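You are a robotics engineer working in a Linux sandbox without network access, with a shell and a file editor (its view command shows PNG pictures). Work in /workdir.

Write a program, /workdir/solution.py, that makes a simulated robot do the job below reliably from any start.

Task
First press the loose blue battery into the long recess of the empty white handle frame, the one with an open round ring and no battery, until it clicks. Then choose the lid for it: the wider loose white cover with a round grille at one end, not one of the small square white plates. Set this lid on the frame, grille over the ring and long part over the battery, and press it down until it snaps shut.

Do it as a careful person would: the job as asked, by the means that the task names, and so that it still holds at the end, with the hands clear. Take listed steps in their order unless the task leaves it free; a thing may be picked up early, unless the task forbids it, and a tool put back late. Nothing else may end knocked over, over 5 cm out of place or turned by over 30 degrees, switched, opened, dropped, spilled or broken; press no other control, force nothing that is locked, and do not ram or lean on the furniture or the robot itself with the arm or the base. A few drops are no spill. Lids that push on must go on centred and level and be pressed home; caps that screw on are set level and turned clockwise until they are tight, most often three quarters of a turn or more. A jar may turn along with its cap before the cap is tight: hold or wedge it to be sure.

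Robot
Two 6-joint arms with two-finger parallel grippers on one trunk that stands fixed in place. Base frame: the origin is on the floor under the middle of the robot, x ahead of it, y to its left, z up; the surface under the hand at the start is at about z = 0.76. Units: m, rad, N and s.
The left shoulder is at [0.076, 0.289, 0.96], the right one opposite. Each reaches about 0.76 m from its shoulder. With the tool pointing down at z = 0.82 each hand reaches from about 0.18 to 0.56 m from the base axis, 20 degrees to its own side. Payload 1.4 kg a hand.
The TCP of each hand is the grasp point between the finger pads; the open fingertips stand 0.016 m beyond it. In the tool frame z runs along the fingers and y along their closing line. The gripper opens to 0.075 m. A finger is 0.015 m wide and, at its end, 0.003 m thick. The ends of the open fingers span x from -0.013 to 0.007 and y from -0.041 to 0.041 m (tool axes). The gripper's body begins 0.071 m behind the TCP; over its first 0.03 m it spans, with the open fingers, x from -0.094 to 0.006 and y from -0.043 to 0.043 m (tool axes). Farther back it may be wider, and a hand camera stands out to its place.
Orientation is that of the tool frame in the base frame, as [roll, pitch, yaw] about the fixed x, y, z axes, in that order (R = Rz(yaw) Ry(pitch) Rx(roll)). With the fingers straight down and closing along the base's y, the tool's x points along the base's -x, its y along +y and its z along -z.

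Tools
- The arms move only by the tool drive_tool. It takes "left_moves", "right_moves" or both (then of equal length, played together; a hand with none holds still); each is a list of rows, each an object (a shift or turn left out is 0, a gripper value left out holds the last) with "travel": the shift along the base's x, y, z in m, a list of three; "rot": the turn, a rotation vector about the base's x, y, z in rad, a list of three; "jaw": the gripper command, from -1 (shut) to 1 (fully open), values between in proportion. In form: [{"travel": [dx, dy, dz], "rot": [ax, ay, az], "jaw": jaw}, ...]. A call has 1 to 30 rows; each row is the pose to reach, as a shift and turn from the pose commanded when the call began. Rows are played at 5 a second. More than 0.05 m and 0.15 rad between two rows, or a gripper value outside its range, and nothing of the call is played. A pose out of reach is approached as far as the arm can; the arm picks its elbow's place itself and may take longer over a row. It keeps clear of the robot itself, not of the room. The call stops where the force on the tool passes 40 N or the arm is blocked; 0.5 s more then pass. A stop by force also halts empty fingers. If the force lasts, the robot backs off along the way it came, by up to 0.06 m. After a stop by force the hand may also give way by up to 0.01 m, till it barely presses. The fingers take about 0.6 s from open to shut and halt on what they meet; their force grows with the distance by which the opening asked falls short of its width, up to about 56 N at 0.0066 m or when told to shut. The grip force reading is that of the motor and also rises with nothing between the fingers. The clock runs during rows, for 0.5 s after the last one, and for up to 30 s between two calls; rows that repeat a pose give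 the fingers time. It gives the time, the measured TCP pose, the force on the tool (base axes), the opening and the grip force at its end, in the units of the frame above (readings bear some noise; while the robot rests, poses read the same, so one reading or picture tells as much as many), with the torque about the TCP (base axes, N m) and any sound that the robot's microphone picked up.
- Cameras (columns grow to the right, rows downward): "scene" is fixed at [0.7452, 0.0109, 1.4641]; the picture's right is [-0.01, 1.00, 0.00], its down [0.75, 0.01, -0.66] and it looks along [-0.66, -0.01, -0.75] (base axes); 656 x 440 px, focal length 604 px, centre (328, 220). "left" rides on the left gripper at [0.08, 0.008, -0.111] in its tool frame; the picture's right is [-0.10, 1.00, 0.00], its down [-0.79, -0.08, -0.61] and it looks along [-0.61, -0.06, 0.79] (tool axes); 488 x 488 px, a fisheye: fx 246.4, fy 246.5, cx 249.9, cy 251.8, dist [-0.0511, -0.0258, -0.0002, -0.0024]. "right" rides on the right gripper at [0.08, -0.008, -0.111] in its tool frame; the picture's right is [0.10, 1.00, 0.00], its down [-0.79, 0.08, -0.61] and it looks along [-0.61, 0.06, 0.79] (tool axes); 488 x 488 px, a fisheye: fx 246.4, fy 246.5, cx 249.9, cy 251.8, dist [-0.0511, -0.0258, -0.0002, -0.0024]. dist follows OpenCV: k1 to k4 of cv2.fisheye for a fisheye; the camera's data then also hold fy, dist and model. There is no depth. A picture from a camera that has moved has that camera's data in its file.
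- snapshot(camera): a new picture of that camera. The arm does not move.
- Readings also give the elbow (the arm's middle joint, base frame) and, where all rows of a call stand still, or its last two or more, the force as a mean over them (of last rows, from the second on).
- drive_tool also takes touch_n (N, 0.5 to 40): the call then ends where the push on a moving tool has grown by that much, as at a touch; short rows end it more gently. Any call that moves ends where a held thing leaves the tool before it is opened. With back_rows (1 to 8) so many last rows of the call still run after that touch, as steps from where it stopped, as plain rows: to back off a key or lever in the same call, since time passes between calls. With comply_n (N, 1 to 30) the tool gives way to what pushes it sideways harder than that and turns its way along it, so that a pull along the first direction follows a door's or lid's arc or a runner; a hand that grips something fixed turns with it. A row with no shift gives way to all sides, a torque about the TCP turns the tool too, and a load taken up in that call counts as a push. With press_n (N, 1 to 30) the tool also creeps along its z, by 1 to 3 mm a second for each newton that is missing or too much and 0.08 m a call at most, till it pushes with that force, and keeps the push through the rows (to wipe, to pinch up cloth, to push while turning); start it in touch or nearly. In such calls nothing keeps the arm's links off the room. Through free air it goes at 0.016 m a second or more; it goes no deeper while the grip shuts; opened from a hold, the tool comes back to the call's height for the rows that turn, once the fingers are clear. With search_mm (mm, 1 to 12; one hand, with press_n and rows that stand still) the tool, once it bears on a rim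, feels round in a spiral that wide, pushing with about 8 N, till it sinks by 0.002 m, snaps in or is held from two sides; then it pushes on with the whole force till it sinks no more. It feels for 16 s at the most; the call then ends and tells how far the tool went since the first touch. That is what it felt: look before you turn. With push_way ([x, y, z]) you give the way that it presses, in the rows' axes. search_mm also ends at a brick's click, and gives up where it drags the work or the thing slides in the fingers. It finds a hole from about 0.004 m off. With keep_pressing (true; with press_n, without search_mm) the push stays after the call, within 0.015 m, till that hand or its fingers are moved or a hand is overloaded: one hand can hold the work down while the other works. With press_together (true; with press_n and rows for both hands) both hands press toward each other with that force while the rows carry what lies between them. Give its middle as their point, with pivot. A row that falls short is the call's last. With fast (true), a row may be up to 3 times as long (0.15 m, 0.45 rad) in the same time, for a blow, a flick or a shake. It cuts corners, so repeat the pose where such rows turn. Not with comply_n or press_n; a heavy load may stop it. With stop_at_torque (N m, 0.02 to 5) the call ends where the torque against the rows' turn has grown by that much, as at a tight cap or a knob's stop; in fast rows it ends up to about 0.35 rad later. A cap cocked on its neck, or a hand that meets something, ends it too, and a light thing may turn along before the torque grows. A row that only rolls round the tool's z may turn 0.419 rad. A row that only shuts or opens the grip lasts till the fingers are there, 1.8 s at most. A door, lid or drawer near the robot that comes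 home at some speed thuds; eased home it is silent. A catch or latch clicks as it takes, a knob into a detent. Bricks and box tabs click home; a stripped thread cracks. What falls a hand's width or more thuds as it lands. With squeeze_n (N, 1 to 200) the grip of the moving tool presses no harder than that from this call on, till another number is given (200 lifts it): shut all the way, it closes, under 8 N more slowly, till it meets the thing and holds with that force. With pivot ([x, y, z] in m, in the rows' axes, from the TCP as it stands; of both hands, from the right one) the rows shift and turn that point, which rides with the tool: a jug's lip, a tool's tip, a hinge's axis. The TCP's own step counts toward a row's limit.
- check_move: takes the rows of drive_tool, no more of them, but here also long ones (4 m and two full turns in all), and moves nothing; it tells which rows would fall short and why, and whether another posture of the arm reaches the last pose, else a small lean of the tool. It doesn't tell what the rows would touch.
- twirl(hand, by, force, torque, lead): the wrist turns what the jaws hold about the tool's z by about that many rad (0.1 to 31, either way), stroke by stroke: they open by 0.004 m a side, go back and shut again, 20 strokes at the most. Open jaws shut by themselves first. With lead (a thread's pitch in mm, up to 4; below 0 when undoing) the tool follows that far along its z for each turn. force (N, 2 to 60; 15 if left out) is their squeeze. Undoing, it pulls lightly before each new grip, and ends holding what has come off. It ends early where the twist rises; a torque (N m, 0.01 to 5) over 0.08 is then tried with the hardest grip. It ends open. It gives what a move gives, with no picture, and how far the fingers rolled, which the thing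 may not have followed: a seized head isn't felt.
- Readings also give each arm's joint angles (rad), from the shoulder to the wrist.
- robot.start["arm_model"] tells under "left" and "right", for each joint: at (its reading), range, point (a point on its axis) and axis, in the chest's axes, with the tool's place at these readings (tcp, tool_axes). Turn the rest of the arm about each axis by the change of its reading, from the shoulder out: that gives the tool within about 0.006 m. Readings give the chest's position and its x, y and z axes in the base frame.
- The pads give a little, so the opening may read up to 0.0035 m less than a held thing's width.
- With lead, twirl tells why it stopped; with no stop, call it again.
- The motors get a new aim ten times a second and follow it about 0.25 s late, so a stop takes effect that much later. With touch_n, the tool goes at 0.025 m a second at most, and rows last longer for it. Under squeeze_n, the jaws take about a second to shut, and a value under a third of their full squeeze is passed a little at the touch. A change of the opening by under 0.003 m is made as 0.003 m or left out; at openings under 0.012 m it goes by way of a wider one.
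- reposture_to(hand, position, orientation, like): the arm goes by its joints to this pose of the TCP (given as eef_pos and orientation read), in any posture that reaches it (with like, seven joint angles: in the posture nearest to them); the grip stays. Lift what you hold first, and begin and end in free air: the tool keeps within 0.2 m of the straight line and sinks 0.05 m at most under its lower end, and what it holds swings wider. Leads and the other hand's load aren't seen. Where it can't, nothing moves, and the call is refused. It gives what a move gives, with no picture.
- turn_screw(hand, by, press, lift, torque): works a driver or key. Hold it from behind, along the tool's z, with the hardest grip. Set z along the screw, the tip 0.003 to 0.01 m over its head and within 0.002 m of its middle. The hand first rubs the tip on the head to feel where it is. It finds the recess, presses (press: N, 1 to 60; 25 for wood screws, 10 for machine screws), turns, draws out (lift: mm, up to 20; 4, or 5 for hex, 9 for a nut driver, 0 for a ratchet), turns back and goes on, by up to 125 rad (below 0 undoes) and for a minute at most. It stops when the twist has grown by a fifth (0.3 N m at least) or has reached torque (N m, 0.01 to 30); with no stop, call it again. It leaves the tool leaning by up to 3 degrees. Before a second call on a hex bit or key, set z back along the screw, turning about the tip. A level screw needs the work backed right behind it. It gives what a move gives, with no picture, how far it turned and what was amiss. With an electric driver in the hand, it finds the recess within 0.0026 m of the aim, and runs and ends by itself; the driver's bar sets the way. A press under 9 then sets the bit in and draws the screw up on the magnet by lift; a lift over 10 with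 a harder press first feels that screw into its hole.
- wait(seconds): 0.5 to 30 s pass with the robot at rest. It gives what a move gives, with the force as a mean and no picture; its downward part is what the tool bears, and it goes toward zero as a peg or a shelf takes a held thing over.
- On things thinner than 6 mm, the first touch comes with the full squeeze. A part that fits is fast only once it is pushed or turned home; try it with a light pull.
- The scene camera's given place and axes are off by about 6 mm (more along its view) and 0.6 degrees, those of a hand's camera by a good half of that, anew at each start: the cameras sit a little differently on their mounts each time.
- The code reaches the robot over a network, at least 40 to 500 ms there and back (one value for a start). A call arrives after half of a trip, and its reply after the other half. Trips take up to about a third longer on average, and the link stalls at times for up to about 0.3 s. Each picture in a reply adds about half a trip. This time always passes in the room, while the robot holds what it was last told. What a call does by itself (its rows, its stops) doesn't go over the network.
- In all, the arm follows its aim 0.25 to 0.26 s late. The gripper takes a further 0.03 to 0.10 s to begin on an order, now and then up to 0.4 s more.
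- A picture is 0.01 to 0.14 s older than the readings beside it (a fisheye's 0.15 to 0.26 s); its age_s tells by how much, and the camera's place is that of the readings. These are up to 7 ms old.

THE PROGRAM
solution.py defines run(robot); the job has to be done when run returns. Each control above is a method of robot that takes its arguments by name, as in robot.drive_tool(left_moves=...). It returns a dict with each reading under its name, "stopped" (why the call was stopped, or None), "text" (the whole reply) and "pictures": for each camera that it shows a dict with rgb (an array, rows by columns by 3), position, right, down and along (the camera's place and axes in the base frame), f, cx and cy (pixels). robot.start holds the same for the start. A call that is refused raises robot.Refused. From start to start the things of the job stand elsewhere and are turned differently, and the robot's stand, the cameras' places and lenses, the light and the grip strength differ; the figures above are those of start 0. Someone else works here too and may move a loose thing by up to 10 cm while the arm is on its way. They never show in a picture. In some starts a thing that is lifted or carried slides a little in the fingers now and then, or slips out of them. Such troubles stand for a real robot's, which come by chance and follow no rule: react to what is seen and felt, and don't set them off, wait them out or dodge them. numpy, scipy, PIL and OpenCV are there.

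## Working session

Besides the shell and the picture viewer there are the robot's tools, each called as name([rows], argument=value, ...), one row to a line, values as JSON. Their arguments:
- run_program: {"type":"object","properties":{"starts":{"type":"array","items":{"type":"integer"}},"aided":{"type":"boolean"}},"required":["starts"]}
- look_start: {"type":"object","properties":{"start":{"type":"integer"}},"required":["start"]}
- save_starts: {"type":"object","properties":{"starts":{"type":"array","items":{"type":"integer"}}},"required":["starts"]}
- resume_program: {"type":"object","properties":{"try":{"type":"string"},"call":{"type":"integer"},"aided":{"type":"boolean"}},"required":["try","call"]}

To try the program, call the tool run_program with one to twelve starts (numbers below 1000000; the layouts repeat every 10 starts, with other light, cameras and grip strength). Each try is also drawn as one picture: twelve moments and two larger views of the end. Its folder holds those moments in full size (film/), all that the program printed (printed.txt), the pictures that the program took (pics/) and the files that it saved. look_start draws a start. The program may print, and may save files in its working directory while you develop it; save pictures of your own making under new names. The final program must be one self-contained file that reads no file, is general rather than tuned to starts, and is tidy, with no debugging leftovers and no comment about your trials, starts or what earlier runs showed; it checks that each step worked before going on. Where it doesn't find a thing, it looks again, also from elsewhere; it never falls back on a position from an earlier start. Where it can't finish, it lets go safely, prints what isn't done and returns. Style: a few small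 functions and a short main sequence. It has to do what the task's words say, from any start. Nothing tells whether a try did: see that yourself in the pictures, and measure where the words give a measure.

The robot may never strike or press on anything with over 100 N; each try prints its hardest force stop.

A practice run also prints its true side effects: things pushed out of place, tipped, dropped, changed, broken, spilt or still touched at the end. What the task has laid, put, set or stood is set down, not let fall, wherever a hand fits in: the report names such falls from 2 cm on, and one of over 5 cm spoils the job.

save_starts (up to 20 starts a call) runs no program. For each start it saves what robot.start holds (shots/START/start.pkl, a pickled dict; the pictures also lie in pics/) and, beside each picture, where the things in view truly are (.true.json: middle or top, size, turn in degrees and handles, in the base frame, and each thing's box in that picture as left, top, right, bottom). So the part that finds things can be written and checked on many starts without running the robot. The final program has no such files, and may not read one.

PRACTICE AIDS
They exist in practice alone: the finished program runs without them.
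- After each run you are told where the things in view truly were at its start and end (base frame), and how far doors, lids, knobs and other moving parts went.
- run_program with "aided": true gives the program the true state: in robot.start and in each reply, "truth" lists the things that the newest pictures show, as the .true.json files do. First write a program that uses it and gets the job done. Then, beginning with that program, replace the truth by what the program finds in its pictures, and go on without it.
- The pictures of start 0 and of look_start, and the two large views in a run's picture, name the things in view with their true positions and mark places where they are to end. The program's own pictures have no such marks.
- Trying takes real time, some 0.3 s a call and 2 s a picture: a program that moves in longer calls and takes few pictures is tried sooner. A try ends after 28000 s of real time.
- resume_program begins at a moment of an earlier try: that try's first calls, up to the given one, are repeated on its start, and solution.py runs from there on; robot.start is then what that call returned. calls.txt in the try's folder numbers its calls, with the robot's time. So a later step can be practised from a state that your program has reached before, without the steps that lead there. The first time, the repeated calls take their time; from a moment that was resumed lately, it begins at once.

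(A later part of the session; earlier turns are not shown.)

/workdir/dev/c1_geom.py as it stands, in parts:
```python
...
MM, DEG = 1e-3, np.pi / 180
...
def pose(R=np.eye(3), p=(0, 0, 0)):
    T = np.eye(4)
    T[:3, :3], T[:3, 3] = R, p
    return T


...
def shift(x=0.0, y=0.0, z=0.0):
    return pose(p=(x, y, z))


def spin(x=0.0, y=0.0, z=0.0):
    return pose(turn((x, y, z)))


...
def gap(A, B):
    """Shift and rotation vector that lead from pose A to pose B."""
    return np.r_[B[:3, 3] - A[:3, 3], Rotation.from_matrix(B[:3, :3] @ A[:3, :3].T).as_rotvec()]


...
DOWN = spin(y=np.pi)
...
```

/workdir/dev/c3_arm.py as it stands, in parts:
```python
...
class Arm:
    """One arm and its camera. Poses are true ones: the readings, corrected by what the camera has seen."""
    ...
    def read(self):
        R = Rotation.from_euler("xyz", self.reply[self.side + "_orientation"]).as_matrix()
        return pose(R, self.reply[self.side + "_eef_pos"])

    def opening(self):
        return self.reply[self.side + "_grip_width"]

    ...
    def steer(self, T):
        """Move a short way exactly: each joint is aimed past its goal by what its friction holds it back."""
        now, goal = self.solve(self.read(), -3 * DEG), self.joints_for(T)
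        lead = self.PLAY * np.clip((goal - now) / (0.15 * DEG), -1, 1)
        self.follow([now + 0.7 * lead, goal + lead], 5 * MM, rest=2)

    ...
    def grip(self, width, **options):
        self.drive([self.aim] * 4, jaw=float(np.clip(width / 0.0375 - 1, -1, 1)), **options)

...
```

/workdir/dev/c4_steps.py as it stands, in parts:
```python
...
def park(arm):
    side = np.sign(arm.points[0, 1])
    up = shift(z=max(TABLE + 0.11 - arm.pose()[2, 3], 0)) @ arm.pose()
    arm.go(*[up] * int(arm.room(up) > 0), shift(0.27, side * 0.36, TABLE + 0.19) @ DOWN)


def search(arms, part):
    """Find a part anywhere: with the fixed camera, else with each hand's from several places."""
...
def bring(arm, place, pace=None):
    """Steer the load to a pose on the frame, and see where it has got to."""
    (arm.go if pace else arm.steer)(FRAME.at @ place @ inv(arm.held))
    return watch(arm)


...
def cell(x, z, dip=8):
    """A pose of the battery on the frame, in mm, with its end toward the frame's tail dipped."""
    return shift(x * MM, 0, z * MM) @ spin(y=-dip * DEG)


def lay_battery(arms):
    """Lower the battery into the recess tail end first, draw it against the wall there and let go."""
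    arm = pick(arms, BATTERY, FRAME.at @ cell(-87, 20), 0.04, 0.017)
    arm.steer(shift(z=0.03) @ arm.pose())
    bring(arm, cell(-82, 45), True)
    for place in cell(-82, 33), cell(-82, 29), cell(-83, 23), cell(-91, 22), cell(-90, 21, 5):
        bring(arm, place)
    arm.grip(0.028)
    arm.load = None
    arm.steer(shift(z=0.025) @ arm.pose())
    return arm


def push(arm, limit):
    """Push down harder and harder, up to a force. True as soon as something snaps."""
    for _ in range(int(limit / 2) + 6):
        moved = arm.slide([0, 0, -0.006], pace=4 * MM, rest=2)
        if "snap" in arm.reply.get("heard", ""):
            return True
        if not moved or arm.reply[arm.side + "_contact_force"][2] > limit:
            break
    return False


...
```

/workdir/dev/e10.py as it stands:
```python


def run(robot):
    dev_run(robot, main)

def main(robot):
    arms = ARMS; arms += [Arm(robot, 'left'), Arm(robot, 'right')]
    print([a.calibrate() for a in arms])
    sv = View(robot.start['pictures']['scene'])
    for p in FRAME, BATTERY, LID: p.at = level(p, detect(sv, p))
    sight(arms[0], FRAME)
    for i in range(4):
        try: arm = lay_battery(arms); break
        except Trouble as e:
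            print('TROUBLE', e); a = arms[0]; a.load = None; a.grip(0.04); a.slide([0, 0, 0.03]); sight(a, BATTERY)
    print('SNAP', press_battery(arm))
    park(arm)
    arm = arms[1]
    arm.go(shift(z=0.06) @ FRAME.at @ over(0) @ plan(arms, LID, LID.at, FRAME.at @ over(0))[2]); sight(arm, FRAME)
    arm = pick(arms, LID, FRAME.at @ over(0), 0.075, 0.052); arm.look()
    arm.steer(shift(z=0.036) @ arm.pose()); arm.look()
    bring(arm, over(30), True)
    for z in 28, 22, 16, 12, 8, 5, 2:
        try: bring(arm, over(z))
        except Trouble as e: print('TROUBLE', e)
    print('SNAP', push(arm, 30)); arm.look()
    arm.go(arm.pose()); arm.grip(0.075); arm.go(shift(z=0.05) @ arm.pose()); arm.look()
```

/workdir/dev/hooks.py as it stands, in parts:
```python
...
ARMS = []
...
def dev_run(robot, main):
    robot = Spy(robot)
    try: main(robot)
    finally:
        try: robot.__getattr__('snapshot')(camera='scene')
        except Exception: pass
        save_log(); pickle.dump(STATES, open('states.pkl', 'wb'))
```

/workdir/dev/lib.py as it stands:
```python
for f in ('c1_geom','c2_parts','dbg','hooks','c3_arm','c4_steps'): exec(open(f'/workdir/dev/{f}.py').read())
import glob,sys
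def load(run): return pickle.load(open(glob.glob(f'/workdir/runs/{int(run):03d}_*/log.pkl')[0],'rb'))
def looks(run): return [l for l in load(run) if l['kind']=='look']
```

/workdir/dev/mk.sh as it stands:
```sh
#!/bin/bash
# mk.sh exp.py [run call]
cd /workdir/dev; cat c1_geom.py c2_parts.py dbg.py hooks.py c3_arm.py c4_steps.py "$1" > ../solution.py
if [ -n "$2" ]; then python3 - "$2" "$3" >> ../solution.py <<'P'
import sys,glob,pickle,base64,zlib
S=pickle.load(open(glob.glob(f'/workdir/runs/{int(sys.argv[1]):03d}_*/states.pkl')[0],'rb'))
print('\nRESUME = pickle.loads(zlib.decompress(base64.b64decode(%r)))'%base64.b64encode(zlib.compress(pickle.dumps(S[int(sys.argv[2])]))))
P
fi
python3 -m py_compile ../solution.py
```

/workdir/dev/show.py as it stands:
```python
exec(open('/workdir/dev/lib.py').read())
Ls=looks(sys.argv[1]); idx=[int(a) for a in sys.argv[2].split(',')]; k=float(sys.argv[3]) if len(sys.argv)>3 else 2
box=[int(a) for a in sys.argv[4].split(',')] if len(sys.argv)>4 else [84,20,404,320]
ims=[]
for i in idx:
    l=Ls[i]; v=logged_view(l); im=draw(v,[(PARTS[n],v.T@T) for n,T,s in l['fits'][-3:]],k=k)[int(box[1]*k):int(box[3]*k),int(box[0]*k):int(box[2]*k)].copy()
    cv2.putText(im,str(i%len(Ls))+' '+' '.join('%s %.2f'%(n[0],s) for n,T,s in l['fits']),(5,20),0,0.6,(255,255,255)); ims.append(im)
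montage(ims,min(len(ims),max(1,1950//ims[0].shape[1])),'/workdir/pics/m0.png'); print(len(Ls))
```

```bash
cd /workdir; cut -c1-175 runs/015*/printed.txt | sed -n 12,48p; python3 dev/show.py 15 7,8,9,10,11,12,18,19 1.5
```

```text
 12 t 21.3 l p[337. 168. 781.] off[ 2. -1.  5.] F[-1.  1.  4.] w16.9   TRUE F[204.  55.] 173 
 13 t 24.3 l p[337. 168. 810.] off[-3.  1. -5.] F[-0.  0. -2.] w16.9   TRUE F[204.  55.] 173 
 14 t 26.4 l p[291.  47. 816.] off[ 2.  3. -1.] F[-3.  4.  0.] w16.9   TRUE F[204.  55.] 173 b[-85.9  -7.2  43. ] y0 t7 z30
     see frame b1.00 f0.93 #6 fix [  -0.2   -0.2    4.3 mm |  -1.2   1.1   0.0 deg] moved [-3.9 -3.2] -0.2
     rel [ -86.4   -7.1   41.8 mm |  -1.3  -6.7   0.4 deg] hand [   1.8   -0.3   11.5 mm |  12.6  -0.4 179.5 deg]
 16 t 29.1 l p[285.  42. 802.] off[2. 2. 3.] F[-1.  0.  1.] w16.9   TRUE F[204.  55.] 173 b[-80.4  -2.5  32. ] y0 t9 z18
     see frame b1.00 f0.92 #7 fix [  -0.0   -0.1    0.2 mm |  -0.4   0.3   0.0 deg] moved [-0.4 -0.3] -0.0
     rel [ -80.4   -2.7   31.7 mm |  -1.1  -8.2   0.3 deg] hand [   1.3   -0.3   10.9 mm |  12.8  -0.4 179.4 deg]
 18 t 31.3 l p[285.  41. 798.] off[ 1. -0.  3.] F[-2. -0.  1.] w16.9   TRUE F[204.  55.] 173 b[-79.5  -1.4  28. ] y0 t9 z14
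     see frame b1.02 f0.87 #8 fix [  -0.0   -0.0   -0.6 mm |  -0.1   0.1   0.0 deg] moved [0.9 0.8] 0.1
     rel [ -80.1   -1.1   27.4 mm |  -0.6  -8.0   0.1 deg] hand [   1.4   -0.2   11.0 mm |  12.3  -0.4 179.2 deg]
 20 t 34.0 l p[288.  39. 794.] off[-0. -0.  2.] F[-2.  1. -1.] w16.9   TRUE F[204.  55.] 173 b[-82.8   0.2  22. ] y0 t9 z9
     see frame b1.00 f0.90 #9 fix [   0.1    0.0    0.1 mm |   0.1  -0.7   0.0 deg] moved [ 0.1 -0.4] 0.1
     rel [ -83.4    0.1   21.5 mm |  -0.0  -8.5  -0.1 deg] hand [   1.2   -0.3   10.8 mm |  12.3  -0.4 179.4 deg]
 22 t 36.4 l p[294.  40. 790.] off[-3. -1.  1.] F[-3.  2. -1.] w16.9   TRUE F[205.  55.] 173 b[-87.6  -1.4  21. ] y0 t9 z7
     see frame b1.03 f0.90 #10 fix [  -0.1   -0.0   -0.6 mm |  -0.2   0.4   0.0 deg] moved [0.9 0.5] 0.0
     rel [ -87.8   -1.0   21.0 mm |  -0.7  -8.2   0.2 deg] hand [   1.0   -0.2   10.6 mm |  12.7  -0.4 179.2 deg]
 24 t 38.5 l p[295.  39. 791.] off[-1.  1. -4.] F[ 3. -3. -2.] w16.9   TRUE F[207.  53.] 175 b[-86.5  -1.1  19. ] y-2 t6 z7
     see frame b1.05 f0.89 #11 fix [  -0.0   -0.0    1.2 mm |  -0.0   0.3   0.0 deg] moved [ 1.5 -3.2] 1.5
     rel [ -87.4   -0.9   19.3 mm |  -0.5  -5.0  -1.0 deg] hand [   1.0   -0.1   10.6 mm |  12.7  -0.4 178.9 deg]
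 26 t 45.6 l p[295.  39. 790.] off[-1.  1. -3.] F[ 3. -2. -2.] w23.8   TRUE F[207.  54.] 175 b[-86.6  -0.1  19. ] y-2 t5 z7
 27 t 48.3 l p[294.  40. 813.] off[-2.  3. -8.] F[ 0.  0. -3.] w23.8   TRUE F[207.  54.] 175 b[-86.6  -0.1  41. ] y-3 t6 z29
 28 t 50.3 l p[296.  39. 816.] off[-1.  2. -5.] F[ 1. -0. -2.] w16.9   TRUE F[208.  53.] 175 b[-86.6  -0.1  41. ] y-2 t5 z30
 29 t 52.2 l p[296.  39. 810.] off[1. 0. 2.] F[-1.  1.  1.] w16.9   TRUE F[209.  52.] 175 b[-86.6  -0.1  36. ] y-2 t5 z24
     see frame f0.93 #12 fix [   0.3    0.1   15.5 mm |   0.6  -1.6   0.0 deg] moved [1.8 0.1] -0.1
 31 t 54.9 l p[298.  38. 803.] off[-1.  2. -7.] F[ 2.  0. -2.] w16.9   TRUE F[211.  51.] 175 b[-86.6  -0.1  46. ] y-3 t4 z36
     see frame f0.93 #13 fix [   0.3    0.1    8.8 mm |   0.7  -1.8   0.0 deg] moved [ 2.2 -0.6] -0.3
 33 t 57.5 l p[300.  37. 797.] off[-2.  2. -6.] F[ 1.  0. -2.] w16.9   TRUE F[212.  52.] 174 b[-85.7   0.4  51. ] y-2 t3 z41
 34 t 59.1 l p[302.  34. 796.] off[ 0. -0. -1.] F[ 2. -2. -1.] w16.9   TRUE F[214.  49.] 174 b[-86.6  -0.7  51. ] y-2 t3 z41
 35 t 60.8 l p[303.  33. 794.] off[ 1. -2.  2.] F[ 1. -0.  1.] w16.9   TRUE F[216.  47.] 175 b[-85.6   0.   48. ] y-2 t2 z39
 36 t 62.4 l p[303.  33. 788.] off[ 1. -2.  3.] F[-0.  0.  2.] w16.9   TRUE F[216.  47.] 175 b[-85.6   0.   43. ] y-2 t2 z34
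 37 t 64.1 l p[302.  33. 783.] off[ 1. -2.  4.] F[ 1. -0.  0.] w16.9   TRUE F[215.  47.] 175 b[-86.6  -0.1  38. ] y-2 t2 z28
 38 t 65.7 l p[303.  33. 777.] off[ 1. -1.  4.] F[ 0. -0.  1.] w16.9   TRUE F[215.  47.] 175 b[-85.6   0.   32. ] y-2 t2 z22
 39 t 67.4 l p[302.  33. 771.] off[ 1. -2.  4.] F[-0. -0.  1.] w16.9   TRUE F[215.  47.] 175 b[-86.6  -0.1  26. ] y-2 t2 z16
 40 t 69.1 l p[303.  33. 767.] off[ 1. -2.  6.] F[ 0. -0.  1.] w16.9   TRUE F[215.  48.] 174 b[-86.6  -0.7  22. ] y-1 t2 z12
 41 t 70.7 l p[304.  33. 763.] off[ 2. -2.  8.] F[ 1. -1.  3.] w16.9   TRUE F[215.  48.] 174 b[-86.7   0.3  18. ] y-1 t2 z8
 42 t 72.4 l p[304.  33. 762.] off[ 2. -2. 12.] F[-0.  1.  6.] w16.9   TRUE F[216.  48.] 174 b[-85.7   0.4  17. ] y-1 t2 z7
21
```

View /workdir/pics/m0.png

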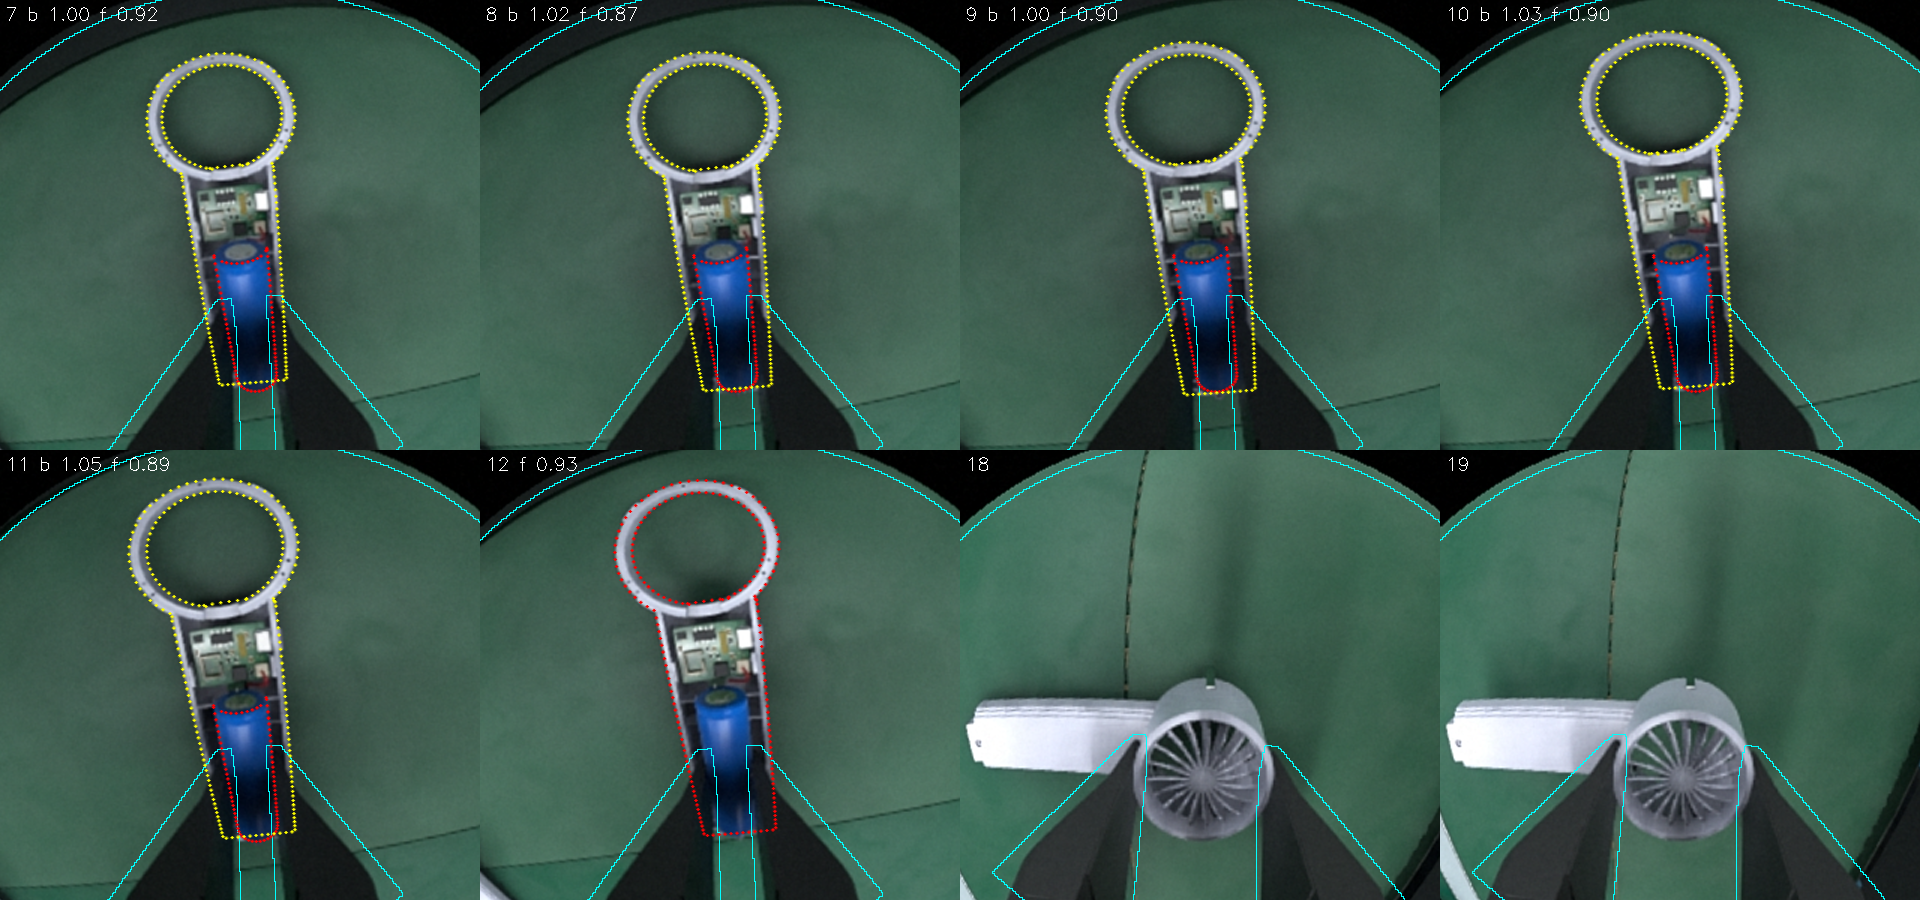

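```bash
cd /workdir; python3 - <<'E'
s=open('dev/c4_steps.py').read()
a=s.index("    for place in cell(-82, 33)"); b=s.index("def push(")
s=s[:a]+'''    for place in cell(-82, 33), cell(-82, 29), cell(-83, 23), cell(-91, 22):
        bring(arm, place)
    for _ in range(4):
        arm.grip(0.022)
        if arm.opening() > 0.0213:
            break
        arm.grip(0)   # the fingers are jammed between the frame's walls
        arm.steer(shift(z=0.003) @ arm.pose())
    arm.load = None
    arm.steer(shift(z=0.02) @ arm.pose())
    return arm


'''+s[b:]
open('dev/c4_steps.py','w').write(s)
E
bash dev/mk.sh e10.py
```

```text
(no output)
```

run_program(starts=[14], aided=true)

```text
start 14: the program crashed; ended at 136 s after 89 calls; force stops 0; side effects: none; picture: runs/016_start14/film.png
truly, at the start (base frame, m): handle frame middle [0.255, 0.049, 0.771], turned 83.0 degrees; battery cell middle [0.335, 0.17, 0.769], turned 90.0 degrees; rear shell middle [0.387, -0.2, 0.779], turned 90.0 degrees; screw tray middle [0.619, 0.028, 0.773], turned 94.0 degrees; screw tray middle [0.638, 0.115, 0.773], turned 96.0 degrees; vane wheel middle [0.438, 0.47, 0.783], turned to 0.0 degrees (shut 0.0, open 360.0); motor lead middle [0.555, -0.392, 0.775]
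truly, at the end (base frame, m): handle frame middle [0.255, 0.047, 0.771], turned 85.0 degrees; rear shell middle [0.27, 0.04, 0.785], turned 85.0 degrees; battery cell middle [0.29, 0.043, 0.773], turned 85.0 degrees; vane wheel middle [0.438, 0.47, 0.783], turned to 0.0 degrees (shut 0.0, open 360.0); air speed tester middle [0.497, 0.508, 0.778], turned 90.0 degrees; driver bit middle [0.623, 0.315, 0.778], turned to 0.0 degrees (shut 0.0, open 360.0); screw tray middle [0.619, 0.028, 0.773], turned 94.0 degrees
truly, parts that move: vane wheel turns from 0 (shut) to 360 (open) degrees: 0 at the start, 0 to 0 on the way, 0 at the end; fan rotor turns from 0 (shut) to 360 (open) degrees: 0 at the start, 0 to 0 on the way, 0 at the end; fan button slides from 0 (shut) to 1 (open) mm: -0 at the start, -0 to -0 on the way, -0 at the end; driver bit turns from 0 (shut) to 360 (open) degrees: 0 at the start, 0 to 0 on the way, 0 at the end; fan rotor turns from 0 (shut) to 360 (open) degrees: 0 at the start, 0 to 0 on the way, 0 at the end; fan rotor turns from 0 (shut) to 360 (open) degrees: 0 at the start, 0 to 0 on the way, 0 at the end
t1 z4 b[-86.7   0.3  13. ] y-1 t2 z3
 82 t127.8 r p[224.  31. 811.] off[  9.   2. 110.] F[ 3. -0.  4.] w58.7  ["right hand out of reach, approached as far as the arm can: row 1 (row 1: the arm would meet the robot's body; short by 0.003 m and 0.0 rad)"] TRUE F[205.  53.] 174 r[-56.3  -2.5  30. ] y0 t1 z4 b[-86.7   0.3  13. ] y-1 t2 z3
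 83 t128.9 r p[224.  31. 811.] off[  9.   2. 116.] F[3. 1. 4.] w58.7  ["right hand out of reach, approached as far as the arm can: row 1 (row 1: the arm would meet the robot's body; short by 0.003 m and 0.0 rad)"] TRUE F[205.  53.] 174 r[-56.3  -2.5  30. ] y0 t1 z4 b[-86.7   0.3  13. ] y-1 t2 z3
 84 t130.0 r p[224.  31. 811.] off[  9.   2. 122.] F[3. 1. 3.] w58.7  ["right hand out of reach, approached as far as the arm can: row 1 (row 1: the arm would meet the robot's body; short by 0.003 m and 0.0 rad)"] TRUE F[205.  53.] 174 r[-56.3  -2.5  29. ] y0 t1 z4 b[-86.7   0.3  13. ] y-1 t2 z3
 85 t131.2 r p[224.  31. 811.] off[  9.   2. 128.] F[3. 1. 4.] w58.7  ["right hand out of reach, approached as far as the arm can: row 2 (row 2: the arm would meet the robot's body; short by 0.006 m and 0.0 rad)"] TRUE F[205.  53.] 174 r[-56.3  -2.5  29. ] y0 t1 z4 b[-86.7   0.3  13. ] y-1 t2 z3
SNAP False
 87 t133.7 r p[224.  30. 923.] off[  0.  -1. 112.] F[-2. -5. -2.] w58.7   TRUE F[205.  50.] 175 b[-85.6   0.   13. ] y0 t2 z3
 88 t135.6 r p[224.  30. 923.] off[ -0.  -0. 112.] F[ 1.  1. -2.] w74.5  ['heard: thud'] TRUE F[204.  51.] 175 r[-67.1   5.7  25. ] y0 t2 z-3 b[-86.7   0.9  13. ] y0 t2 z3
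Traceback (most recent call last):
  File "solution.py", line 733, in run
    dev_run(robot, main)
    ~~~~~~~^^^^^^^^^^^^^
  File "solution.py", line 383, in dev_run
    try: main(robot)
         ~~~~^^^^^^^
  File "solution.py", line 756, in main
    arm.go(arm.pose()); arm.grip(0.075); arm.go(shift(z=0.05) @ arm.pose()); arm.look()
                                         ~~~~~~^^^^^^^^^^^^^^^^^^^^^^^^^^^^
  File "solution.py", line 504, in go
    self.follow([self.joints_for(T) for T in poses], pace, rest=1)
                 ~~~~~~~~~~~~~~~^^^
  File "solution.py", line 500, in joints_for
    raise Trouble(f"the {self.side} hand doesn't reach {T[:3, 3].round(3)}")
<run_path>.Trouble: the right hand doesn't reach [0.224 0.03  0.973]
```

```bash
cd /workdir; cut -c1-235 runs/016*/printed.txt | sed 's/TRUE//' | sed -n 22,92p | cut -c1-215; python3 dev/show.py 16 18,19,20,21,22,23,24,25 1.5
```

```text
     rel [ -81.4   -0.3   27.5 mm |  -0.3  -8.6  -0.5 deg] hand [   0.6   -0.2   10.9 mm |  13.2  -0.2 179.2 deg]
 20 t 34.3 l p[287.  41. 791.] off[-0. -2.  2.] F[ 0. -0.  1.] w16.9    F[204.  55.] 173 b[-80.5  -1.5  21. ] y0 t9 z7
     see frame b1.02 f0.91 #9 fix [   0.2    0.0   -0.7 mm |   0.1  -1.0   0.0 deg] moved [-0.1 -0.2] 0.1
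     rel [ -81.5   -1.3   18.7 mm |  -0.2  -9.0   0.0 deg] hand [   0.6   -0.2   11.1 mm |  12.7  -0.3 179.1 deg]
 22 t 36.6 l p[295.  39. 790.] off[-3. -2.  0.] F[-2.  2.  0.] w16.9    F[205.  55.] 173 b[-87.8   0.6  21. ] y0 t8 z8
     see frame b1.03 f0.91 #10 fix [  -0.1    0.0   -0.2 mm |   0.2   0.8  -0.0 deg] moved [1.3 0.8] -0.2
     rel [ -87.8    0.2   21.4 mm |  -0.0  -7.8   0.2 deg] hand [   0.2   -0.2   10.6 mm |  13.3  -0.2 179.1 deg]
 24 t 38.8 l p[295.  39. 793.] off[-2. -3.  1.] F[-3.  3.  0.] w22.0    F[205.  55.] 173 b[-86.8   0.7  17. ] y0 t4 z6
 25 t 41.5 l p[295.  39. 811.] off[-3.  3. -7.] F[ 0.  0. -2.] w22.0    F[205.  55.] 173 b[-86.8   0.7  17. ] y0 t4 z6
 26 t 43.4 l p[296.  38. 813.] off[-2.  1. -5.] F[ 1. -2. -2.] w0.0    F[205.  55.] 173 b[-86.8   0.7  17. ] y0 t4 z6
 27 t 45.0 l p[295.  39. 811.] off[-1. -0. -2.] F[ 2. -2. -1.] w0.0    F[205.  55.] 173 b[-86.8   0.7  17. ] y0 t4 z6
     see frame f0.93 #11 fix [   0.0   -0.1    0.6 mm |  -0.4  -0.2  -0.0 deg] moved [ 0.8 -0.3] 0.1
 29 t 47.6 l p[295.  39. 804.] off[ 1. -3.  4.] F[ 1. -2.  2.] w0.0    F[205.  55.] 173 b[-86.7  -0.3  17. ] y0 t3 z6
     see frame f0.94 #12 fix [  -0.0   -0.1   -0.2 mm |  -0.6   0.2   0.0 deg] moved [-0.   0.1] -0.0
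 31 t 50.0 l p[295.  39. 803.] off[ 1. -3. 10.] F[0. 0. 6.] w0.0    F[205.  55.] 173 b[-86.7  -0.3  16. ] y0 t2 z6
 32 t 51.7 l p[295.  39. 800.] off[ 1. -3. 12.] F[-1.  0.  6.] w0.0  ['heard: snap']  F[205.  55.] 173 b[-86.7  -0.3  12. ] y0 t2 z2
 33 t 53.1 l p[293.  40. 833.] off[-2.  1. -7.] F[-1. -1. -2.] w0.0    F[205.  55.] 173 b[-86.7  -0.3  13. ] y0 t2 z3
SNAP True
 34 t 56.8 l p[269. 360. 947.] off[-1.  0. -3.] F[-0.  0. -2.] w0.0    F[205.  55.] 173 b[-86.7  -0.3  13. ] y0 t2 z3
   plan right room 25 [   0.0    0.0   35.0 mm |   0.0   0.0 -90.0 deg]
 35 t 61.3 r p[208.  42. 874.] off[ 1. -6.  6.] F[-2. -6.  0.] w74.9    F[205.  55.] 173 b[-86.7  -0.3  13. ] y0 t2 z3
     see frame f0.95 #13 fix [   0.2   -0.3   -2.6 mm |  -2.2  -1.3  -0.0 deg] moved [ 13.  -13.6] 3.3
   plan right room 25 [   0.0    0.0   35.0 mm |   0.0   0.0 -90.0 deg]
 37 t 63.9 l p[269. 360. 947.] off[-1. -0. -3.] F[ 0. -0. -1.] w0.0    F[205.  55.] 173 b[-86.7  -0.3  13. ] y0 t2 z3
 38 t 65.5 r p[210.  38. 877.] off[ 1. -6.  6.] F[-2. -6.  0.] w74.9    F[205.  55.] 173 b[-86.7  -0.3  13. ] y0 t2 z3
 39 t 68.7 r p[ 356. -193.  870.] off[-3. -0. -3.] F[-2. -0. -1.] w74.9    F[205.  55.] 173 b[-86.7  -0.3  13. ] y0 t2 z3
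     see lid l0.93 #14 fix [  -0.6   -0.1    4.6 mm |  -0.4   3.0   0.0 deg] moved [-16.4 -22. ] 4.6
 41 t 72.9 r p[ 342. -215.  832.] off[2. 1. 3.] F[-0.  0.  1.] w74.9    F[205.  55.] 173 b[-86.7  -0.3  13. ] y0 t2 z3
     see lid l0.94 #15 fix [  -0.1   -0.0    1.1 mm |  -0.1   0.6   0.0 deg] moved [-2.7  1.8] 0.5
 43 t 75.9 r p[ 338. -213.  807.] off[ 2. -1.  4.] F[ 0. -1.  1.] w74.9    F[205.  55.] 173 b[-86.7  -0.3  13. ] y0 t2 z3
     see lid l0.97 #16 fix [   0.0   -0.1    0.2 mm |  -0.4  -0.0   0.0 deg] moved [-1.2  2. ] 0.3
 45 t 78.3 r p[ 337. -214.  805.] off[ 0. -1.  2.] F[-1. -1.  2.] w51.1    F[205.  55.] 173 b[-86.7  -0.3  13. ] y0 t2 z3
 47 t 82.1 r p[ 336. -214.  841.] off[-3. -2. -5.] F[-1. -0. -3.] w51.1    F[205.  55.] 173 b[-86.7  -0.3  13. ] y0 t2 z3
 49 t 86.2 r p[217.  32. 838.] off[-1.  1.  2.] F[-1. -1.  1.] w58.3    F[205.  55.] 173 r[-47.3  -1.5  55. ] y0 t1 z30 b[-86.7  -0.3  13. ] y0 t2 z3
     see frame l0.95 f0.99 #19 fix [   0.1    0.2    1.1 mm |   1.3  -0.6   0.0 deg] moved [ 0.2 -0.7] 0.6
     rel [   3.3   -3.5   43.6 mm |   2.3  -0.4  -0.8 deg] hand [  -0.4    4.6   33.6 mm |  -0.3  -2.1 -89.9 deg]
 51 t 88.7 r p[220.  28. 834.] off[-1. -1. -4.] F[ 1.  4. -0.] w58.7    F[205.  55.] 173 r[-49.9   3.2  53. ] y1 t1 z28 b[-86.7  -0.3  13. ] y0 t2 z3
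     see frame l0.94 f0.90 #20 fix [   0.1   -0.1   -2.8 mm |  -0.6  -0.6  -0.0 deg] moved [0.3 0.7] -0.6
     rel [   0.3    0.8   42.2 mm |   0.4  -0.3   0.2 deg] hand [  -0.3    5.8   34.5 mm |  -0.4  -2.8 -89.5 deg]
 53 t 91.4 r p[220.  28. 830.] off[0. 2. 5.] F[0. 1. 1.] w58.7    F[205.  55.] 173 r[-49.8   2.2  46. ] y0 t1 z21 b[-86.7  -0.3  13. ] y0 t2 z3
     see frame l0.97 f0.87 #21 fix [   0.0   -0.1   -0.6 mm |  -0.5  -0.2  -0.0 deg] moved [-0.4  0. ] 0.1
     rel [   0.4   -1.0   34.3 mm |  -0.1   0.5  -1.0 deg] hand [  -1.1    7.4   35.8 mm |   0.1  -3.5 -88.5 deg]
 55 t 94.0 r p[222.  27. 826.] off[1. 3. 6.] F[-1. -0.  1.] w58.7    F[205.  55.] 173 r[-50.6   1.1  41. ] y1 t1 z16 b[-86.7  -0.3  13. ] y0 t2 z3
     see frame l0.97 f0.88 #22 fix [  -0.0   -0.1   -1.2 mm |  -0.6   0.0  -0.0 deg] moved [-0.   0.1] -0.1
     rel [  -1.2    1.2   32.8 mm |  -1.5  -0.7   1.2 deg] hand [  -0.3    5.3   34.4 mm |   0.1  -2.2 -89.5 deg]
 57 t 96.6 r p[223.  27. 823.] off[ 4. -1.  6.] F[ 0. -2.  1.] w58.7    F[205.  55.] 173 r[-54.8   2.6  37. ] y0 t1 z12 b[-86.7  -0.3  13. ] y0 t2 z3
     see frame l1.00 f0.79 #23 fix [  -0.0   -0.0    1.8 mm |  -0.1   0.1   0.0 deg] moved [-1.4 -0.5] 0.5
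     rel [  -4.3    0.8   26.1 mm |   0.6   1.0  -0.6 deg] hand [  -0.7    6.3   35.0 mm |   0.1  -2.9 -89.2 deg]
 59 t 99.4 r p[223.  28. 819.] off[6. 0. 3.] F[3. 5. 3.] w58.7    F[205.  55.] 173 r[-54.6   0.6  36. ] y1 t1 z10 b[-86.7  -0.3  13. ] y0 t2 z3
     see frame l1.01 f0.74 #24 fix [  -0.1   -0.0    0.7 mm |  -0.3   0.6   0.0 deg] moved [-0.5 -0.2] 0.1
     rel [  -4.9   -0.4   24.2 mm |  -1.8   1.0   0.4 deg] hand [  -0.3    4.8   34.5 mm |   0.9  -1.3 -89.4 deg]
 61 t102.1 r p[222.  27. 818.] off[ 7. -1.  8.] F[ 1. -4.  2.] w58.7    F[205.  53.] 174 r[-54.7   1.7  34. ] y0 t2 z9 b[-86.7   0.3  13. ] y-1 t2 z3
TROUBLE the frame isn't seen
 63 t105.8 r p[223.  30. 816.] off[7. 1. 5.] F[3. 4. 2.] w58.7    F[205.  53.] 174 r[-55.4  -1.4  32. ] y0 t1 z7 b[-86.7   0.3  13. ] y-1 t2 z3
     see frame l1.02 f0.83 #26 fix [  -0.1   -0.1    1.6 mm |  -0.4   0.5   0.0 deg] moved [-0.2 -0.8] 0.3
     rel [  -5.1   -2.0   19.9 mm |  -0.3   1.2   0.0 deg] hand [  -0.4    5.0   34.1 mm |   0.2  -2.1 -89.5 deg]
 65 t108.3 r p[224.  30. 812.] off[9. 2. 9.] F[3. 2. 4.] w58.7    F[205.  53.] 174 r[-56.3  -2.5  30. ] y0 t1 z5 b[-86.7   0.3  13. ] y-1 t2 z3
 66 t109.5 r p[224.  31. 812.] off[ 9.  2. 15.] F[2. 1. 4.] w58.7  ["right hand out of reach, approached as far as the arm can: row 2 (row 2: the arm would meet the robot's body; short by 0.005 m and 0.0 rad)"]  F[2
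 67 t110.8 r p[224.  31. 811.] off[ 9.  2. 21.] F[3. 2. 4.] w58.7  ["right hand out of reach, approached as far as the arm can: row 2 (row 2: the arm would meet the robot's body; short by 0.005 m and 0.0 rad)"]  F[2
 68 t111.9 r p[224.  31. 811.] off[ 9.  2. 27.] F[2. 0. 4.] w58.7  ["right hand out of reach, approached as far as the arm can: row 1 (row 1: the arm would meet the robot's body; short by 0.003 m and 0.0 rad)"]  F[2
 69 t113.1 r p[224.  31. 811.] off[ 9.  2. 33.] F[2. 1. 4.] w58.7  ["right hand out of reach, approached as far as the arm can: row 1 (row 1: the arm would meet the robot's body; short by 0.003 m and 0.0 rad)"]  F[2
 70 t114.1 r p[224.  31. 811.] off[ 9.  2. 39.] F[3. 0. 2.] w58.7  ["right hand out of reach, approached as far as the arm can: row 1 (row 1: the arm would meet the robot's body; short by 0.003 m and 0.0 rad)"]  F[2
 71 t115.2 r p[224.  31. 811.] off[ 9.  2. 45.] F[2. 1. 4.] w58.7  ["right hand out of reach, approached as far as the arm can: row 1 (row 1: the arm would meet the robot's body; short by 0.003 m and 0.0 rad)"]  F[2
 72 t116.2 r p[224.  31. 811.] off[ 9.  2. 51.] F[3. 0. 5.] w58.7  ["right hand out of reach, approached as far as the arm can: row 1 (row 1: the arm would meet the robot's body; short by 0.003 m and 0.0 rad)"]  F[2
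 73 t117.2 r p[224.  31. 811.] off[ 9.  2. 57.] F[2. 1. 4.] w58.7  ["right hand out of reach, approached as far as the arm can: row 1 (row 1: the arm would meet the robot's body; short by 0.003 m and 0.0 rad)"]  F[2
 74 t118.5 r p[224.  31. 811.] off[ 9.  2. 63.] F[3. 0. 4.] w58.7  ["right hand out of reach, approached as far as the arm can: row 2 (row 2: the arm would meet the robot's body; short by 0.007 m and 0.0 rad)"]  F[2
 75 t119.8 r p[224.  31. 811.] off[ 9.  2. 69.] F[3. 1. 5.] w58.7  ["right hand out of reach, approached as far as the arm can: row 2 (row 2: the arm would meet the robot's body; short by 0.006 m and 0.0 rad)"]  F[2
 76 t121.0 r p[224.  31. 811.] off[ 9.  2. 74.] F[2. 1. 3.] w58.7  ["right hand out of reach, approached as far as the arm can: row 2 (row 2: the arm would meet the robot's body; short by 0.006 m and 0.0 rad)"]  F[2
 77 t122.0 r p[224.  31. 811.] off[ 9.  2. 80.] F[4. 1. 4.] w58.7  ["right hand out of reach, approached as far as the arm can: row 1 (row 1: the arm would meet the robot's body; short by 0.003 m and 0.0 rad)"]  F[2
 78 t123.0 r p[224.  31. 811.] off[ 9.  2. 86.] F[2. 1. 3.] w58.7  ["right hand out of reach, approached as far as the arm can: row 1 (row 1: the arm would meet the robot's body; short by 0.003 m and 0.0 rad)"]  F[2
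 79 t124.3 r p[224.  31. 811.] off[ 9.  2. 92.] F[2. 0. 4.] w58.7  ["right hand out of reach, approached as far as the arm can: row 2 (row 2: the arm would meet the robot's body; short by 0.006 m and 0.0 rad)"]  F[2
28
```

View /workdir/pics/m0.png

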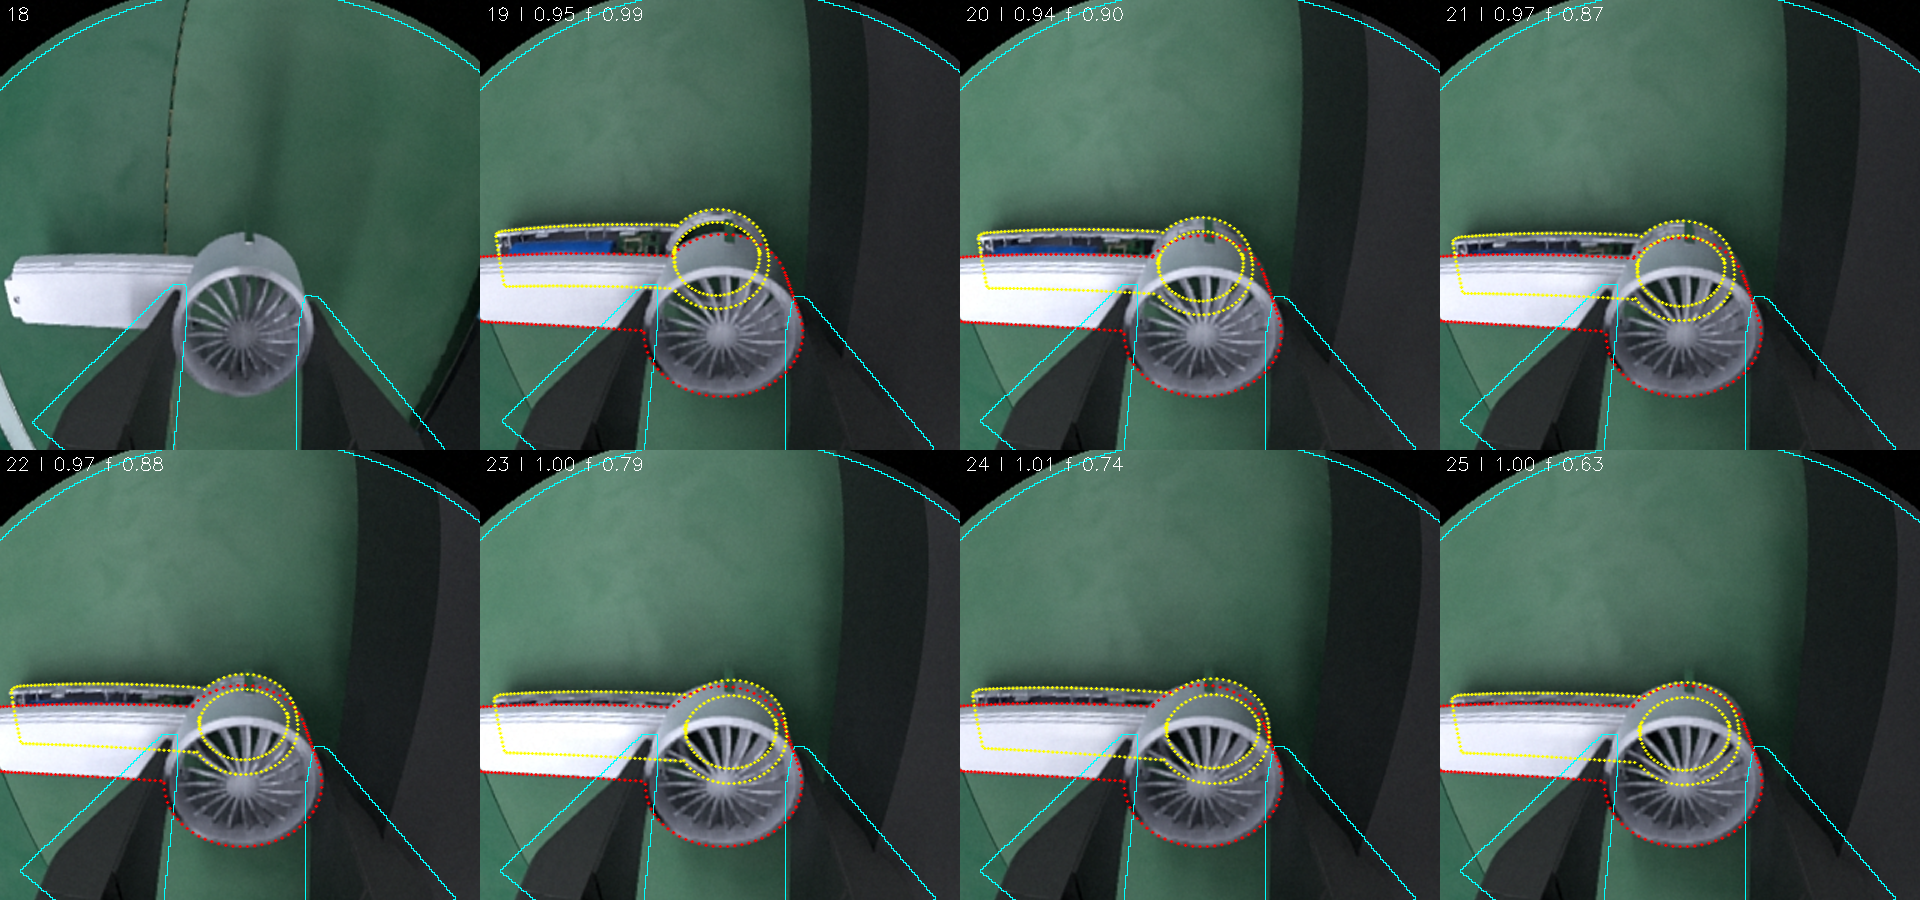

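```bash
cd /workdir; cat > dev/e11.py <<'E'


def run(robot):
    dev_run(robot, main)

def main(robot):
    arms = ARMS; arms += [Arm(robot, 'left'), Arm(robot, 'right')]
    park(arms[0]); arm = arms[1]
    def check(poses):
        rows = [{"travel": g[:3].tolist(), "rot": g[3:].tolist()} for g in (gap(arm.aim, T) for T in poses)]
        return robot.check_move(right_moves=rows)
    first = True
    import re
    for x in 0.16, 0.19, 0.22, 0.25:
        out = []
        for yaw in range(-120, 121, 30):
            zs = np.arange(0.88, 0.72, -0.01)
            r = check([shift(x, 0.0, z) @ spin(z=yaw * DEG) @ DOWN for z in zs])
            if first: print(r); first = False
            m = re.search(r'row (\d+)', r['text'])
            out.append('%d:%s%s' % (yaw, '-' if not m else round(zs[int(m.group(1)) - 1] * 1000), 'B' if 'body' in r['text'] else ''))
        print(x, *out)
    print(r)
E
bash dev/mk.sh e11.py
```

```text
(no output)
```

run_program(starts=[14], aided=true)

```text
start 14: the program ran to its end; ended at 16 s after 38 calls; force stops 0; side effects: none; picture: runs/017_start14/film.png
truly, at the start (base frame, m): handle frame middle [0.255, 0.049, 0.771], turned 83.0 degrees; battery cell middle [0.335, 0.17, 0.769], turned 90.0 degrees; rear shell middle [0.387, -0.2, 0.779], turned 90.0 degrees; screw tray middle [0.619, 0.028, 0.773], turned 94.0 degrees; screw tray middle [0.638, 0.115, 0.773], turned 96.0 degrees; vane wheel middle [0.438, 0.47, 0.783], turned to 0.0 degrees (shut 0.0, open 360.0); motor lead middle [0.555, -0.392, 0.775]
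truly, at the end (base frame, m): handle frame middle [0.255, 0.049, 0.771], turned 83.0 degrees; rear shell middle [0.387, -0.2, 0.779], turned 90.0 degrees; vane wheel middle [0.438, 0.47, 0.783], turned to 0.0 degrees (shut 0.0, open 360.0); battery cell middle [0.335, 0.17, 0.769], turned 90.0 degrees; air speed tester middle [0.497, 0.508, 0.778], turned 90.0 degrees; cell charger plug middle [0.438, 0.66, 0.83], turned 90.0 degrees; screw tray middle [0.619, 0.028, 0.773], turned 94.0 degrees; motor lead middle [0.555, -0.392, 0.775]; screw tray middle [0.638, 0.115, 0.773], turned 96.0 degrees; cell charger cord middle [0.484, 0.7, 0.769]
truly, parts that move: vane wheel turns from 0 (shut) to 360 (open) degrees: 0 at the start, 0 to 0 on the way, 0 at the end
oot_top_z': [0.76, 0.787]}, {'name': 'cell charger cord', 'centre': [0.484, 0.7, 0.769], 'corners': [[0.447, 0.662, 0.786], [0.46, 0.66, 0.764], [0.51, 0.77, 0.772], [0.51, 0.77, 0.772]], 'top_z': 0.8}], 'pictures': {}}
0.16 -120:880 -90:880 -60:880 -30:870B 0:870B 30:870B 60:870B 90:870B 120:870B
0.19 -120:880 -90:880 -60:880 -30:860B 0:750B 30:860B 60:870B 90:870B 120:870B
0.22 -120:880 -90:880 -60:800B -30:750B 0:750B 30:750B 60:800B 90:810B 120:840B
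0.25 -120:880 -90:880 -60:- -30:740B 0:750B 30:730B 60:- 90:- 120:800B
{'stopped': None, 'text': "right hand would fall short: row 9, 10, 11, 12, 13, 14, 15, 16, 17 (row 9: the arm would meet the robot's body; short by 0.013 m and 0.0 rad; another posture of the arm reaches the last pose)", 'right hand would fall short': "row 9, 10, 11, 12, 13, 14, 15, 16, 17 (row 9: the arm would meet the robot's body; short by 0.013 m and 0.0 rad; another posture of the arm reaches the last pose)", 'truth': [{'name': 'handle frame', 'centre': [0.255, 0.049, 0.771], 'size': [0.054, 0.157, 0.021], 'yaw': 83.0, 'tilt': 0, 'foot_top_z': [0.76, 0.781]}, {'name': 'rear shell', 'centre': [0.387, -0.2, 0.779], 'size': [0.062, 0.16, 0.048], 'yaw': 90.0, 'tilt': 6, 'foot_top_z': [0.746, 0.811]}, {'name': 'vane wheel', 'centre': [0.438, 0.47, 0.783], 'moves': 'turns', 'axis': [0.0, 0.0, 1.0], 'pivot': [0.438, 0.47, 0.782], 'now': 0.0, 'shut_open': [0.0, 360.0]}, {'name': 'battery cell', 'centre': [0.335, 0.17, 0.769], 'size': [0.018, 0.065, 0.018], 'yaw': 90.0, 'tilt': 0, 'foot_top_z': [0.76, 0.778]}, {'name': 'air speed tester', 'centre': [0.497, 0.508, 0.778], 'size': [0.166, 0.207, 0.036], 'yaw': 90.0, 'tilt': 0, 'foot_top_z': [0.76, 0.796]}, {'name': 'cell charger plug', 'centre': [0.438, 0.66, 0.83], 'size': [0.036, 0.04, 0.043], 'yaw': 90.0, 'tilt': 90, 'foot_top_z': [0.81, 0.85]}, {'name': 'screw tray', 'centre': [0.619, 0.028, 0.773], 'size': [0.082, 0.114, 0.027], 'yaw': 94.0, 'tilt': 0, 'foot_top_z': [0.76, 0.787]}, {'name': 'motor lead', 'centre': [0.555, -0.392, 0.775], 'corners': [[0.535, -0.379, 0.766], [0.573, -0.407, 0.776], [0.573, -0.407, 0.776], [0.535, -0.379, 0.766]], 'top_z': 0.782}, {'name': 'screw tray', 'centre': [0.638, 0.115, 0.773], 'size': [0.082, 0.114, 0.027], 'yaw':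 96.0, 'tilt': 0, 'foot_top_z': [0.76, 0.787]}, {'name': 'cell charger cord', 'centre': [0.484, 0.7, 0.769], 'corners': [[0.447, 0.662, 0.786], [0.46, 0.66, 0.764], [0.51, 0.77, 0.772], [0.51, 0.77, 0.772]], 'top_z': 0.8}], 'pictures': {}}
```

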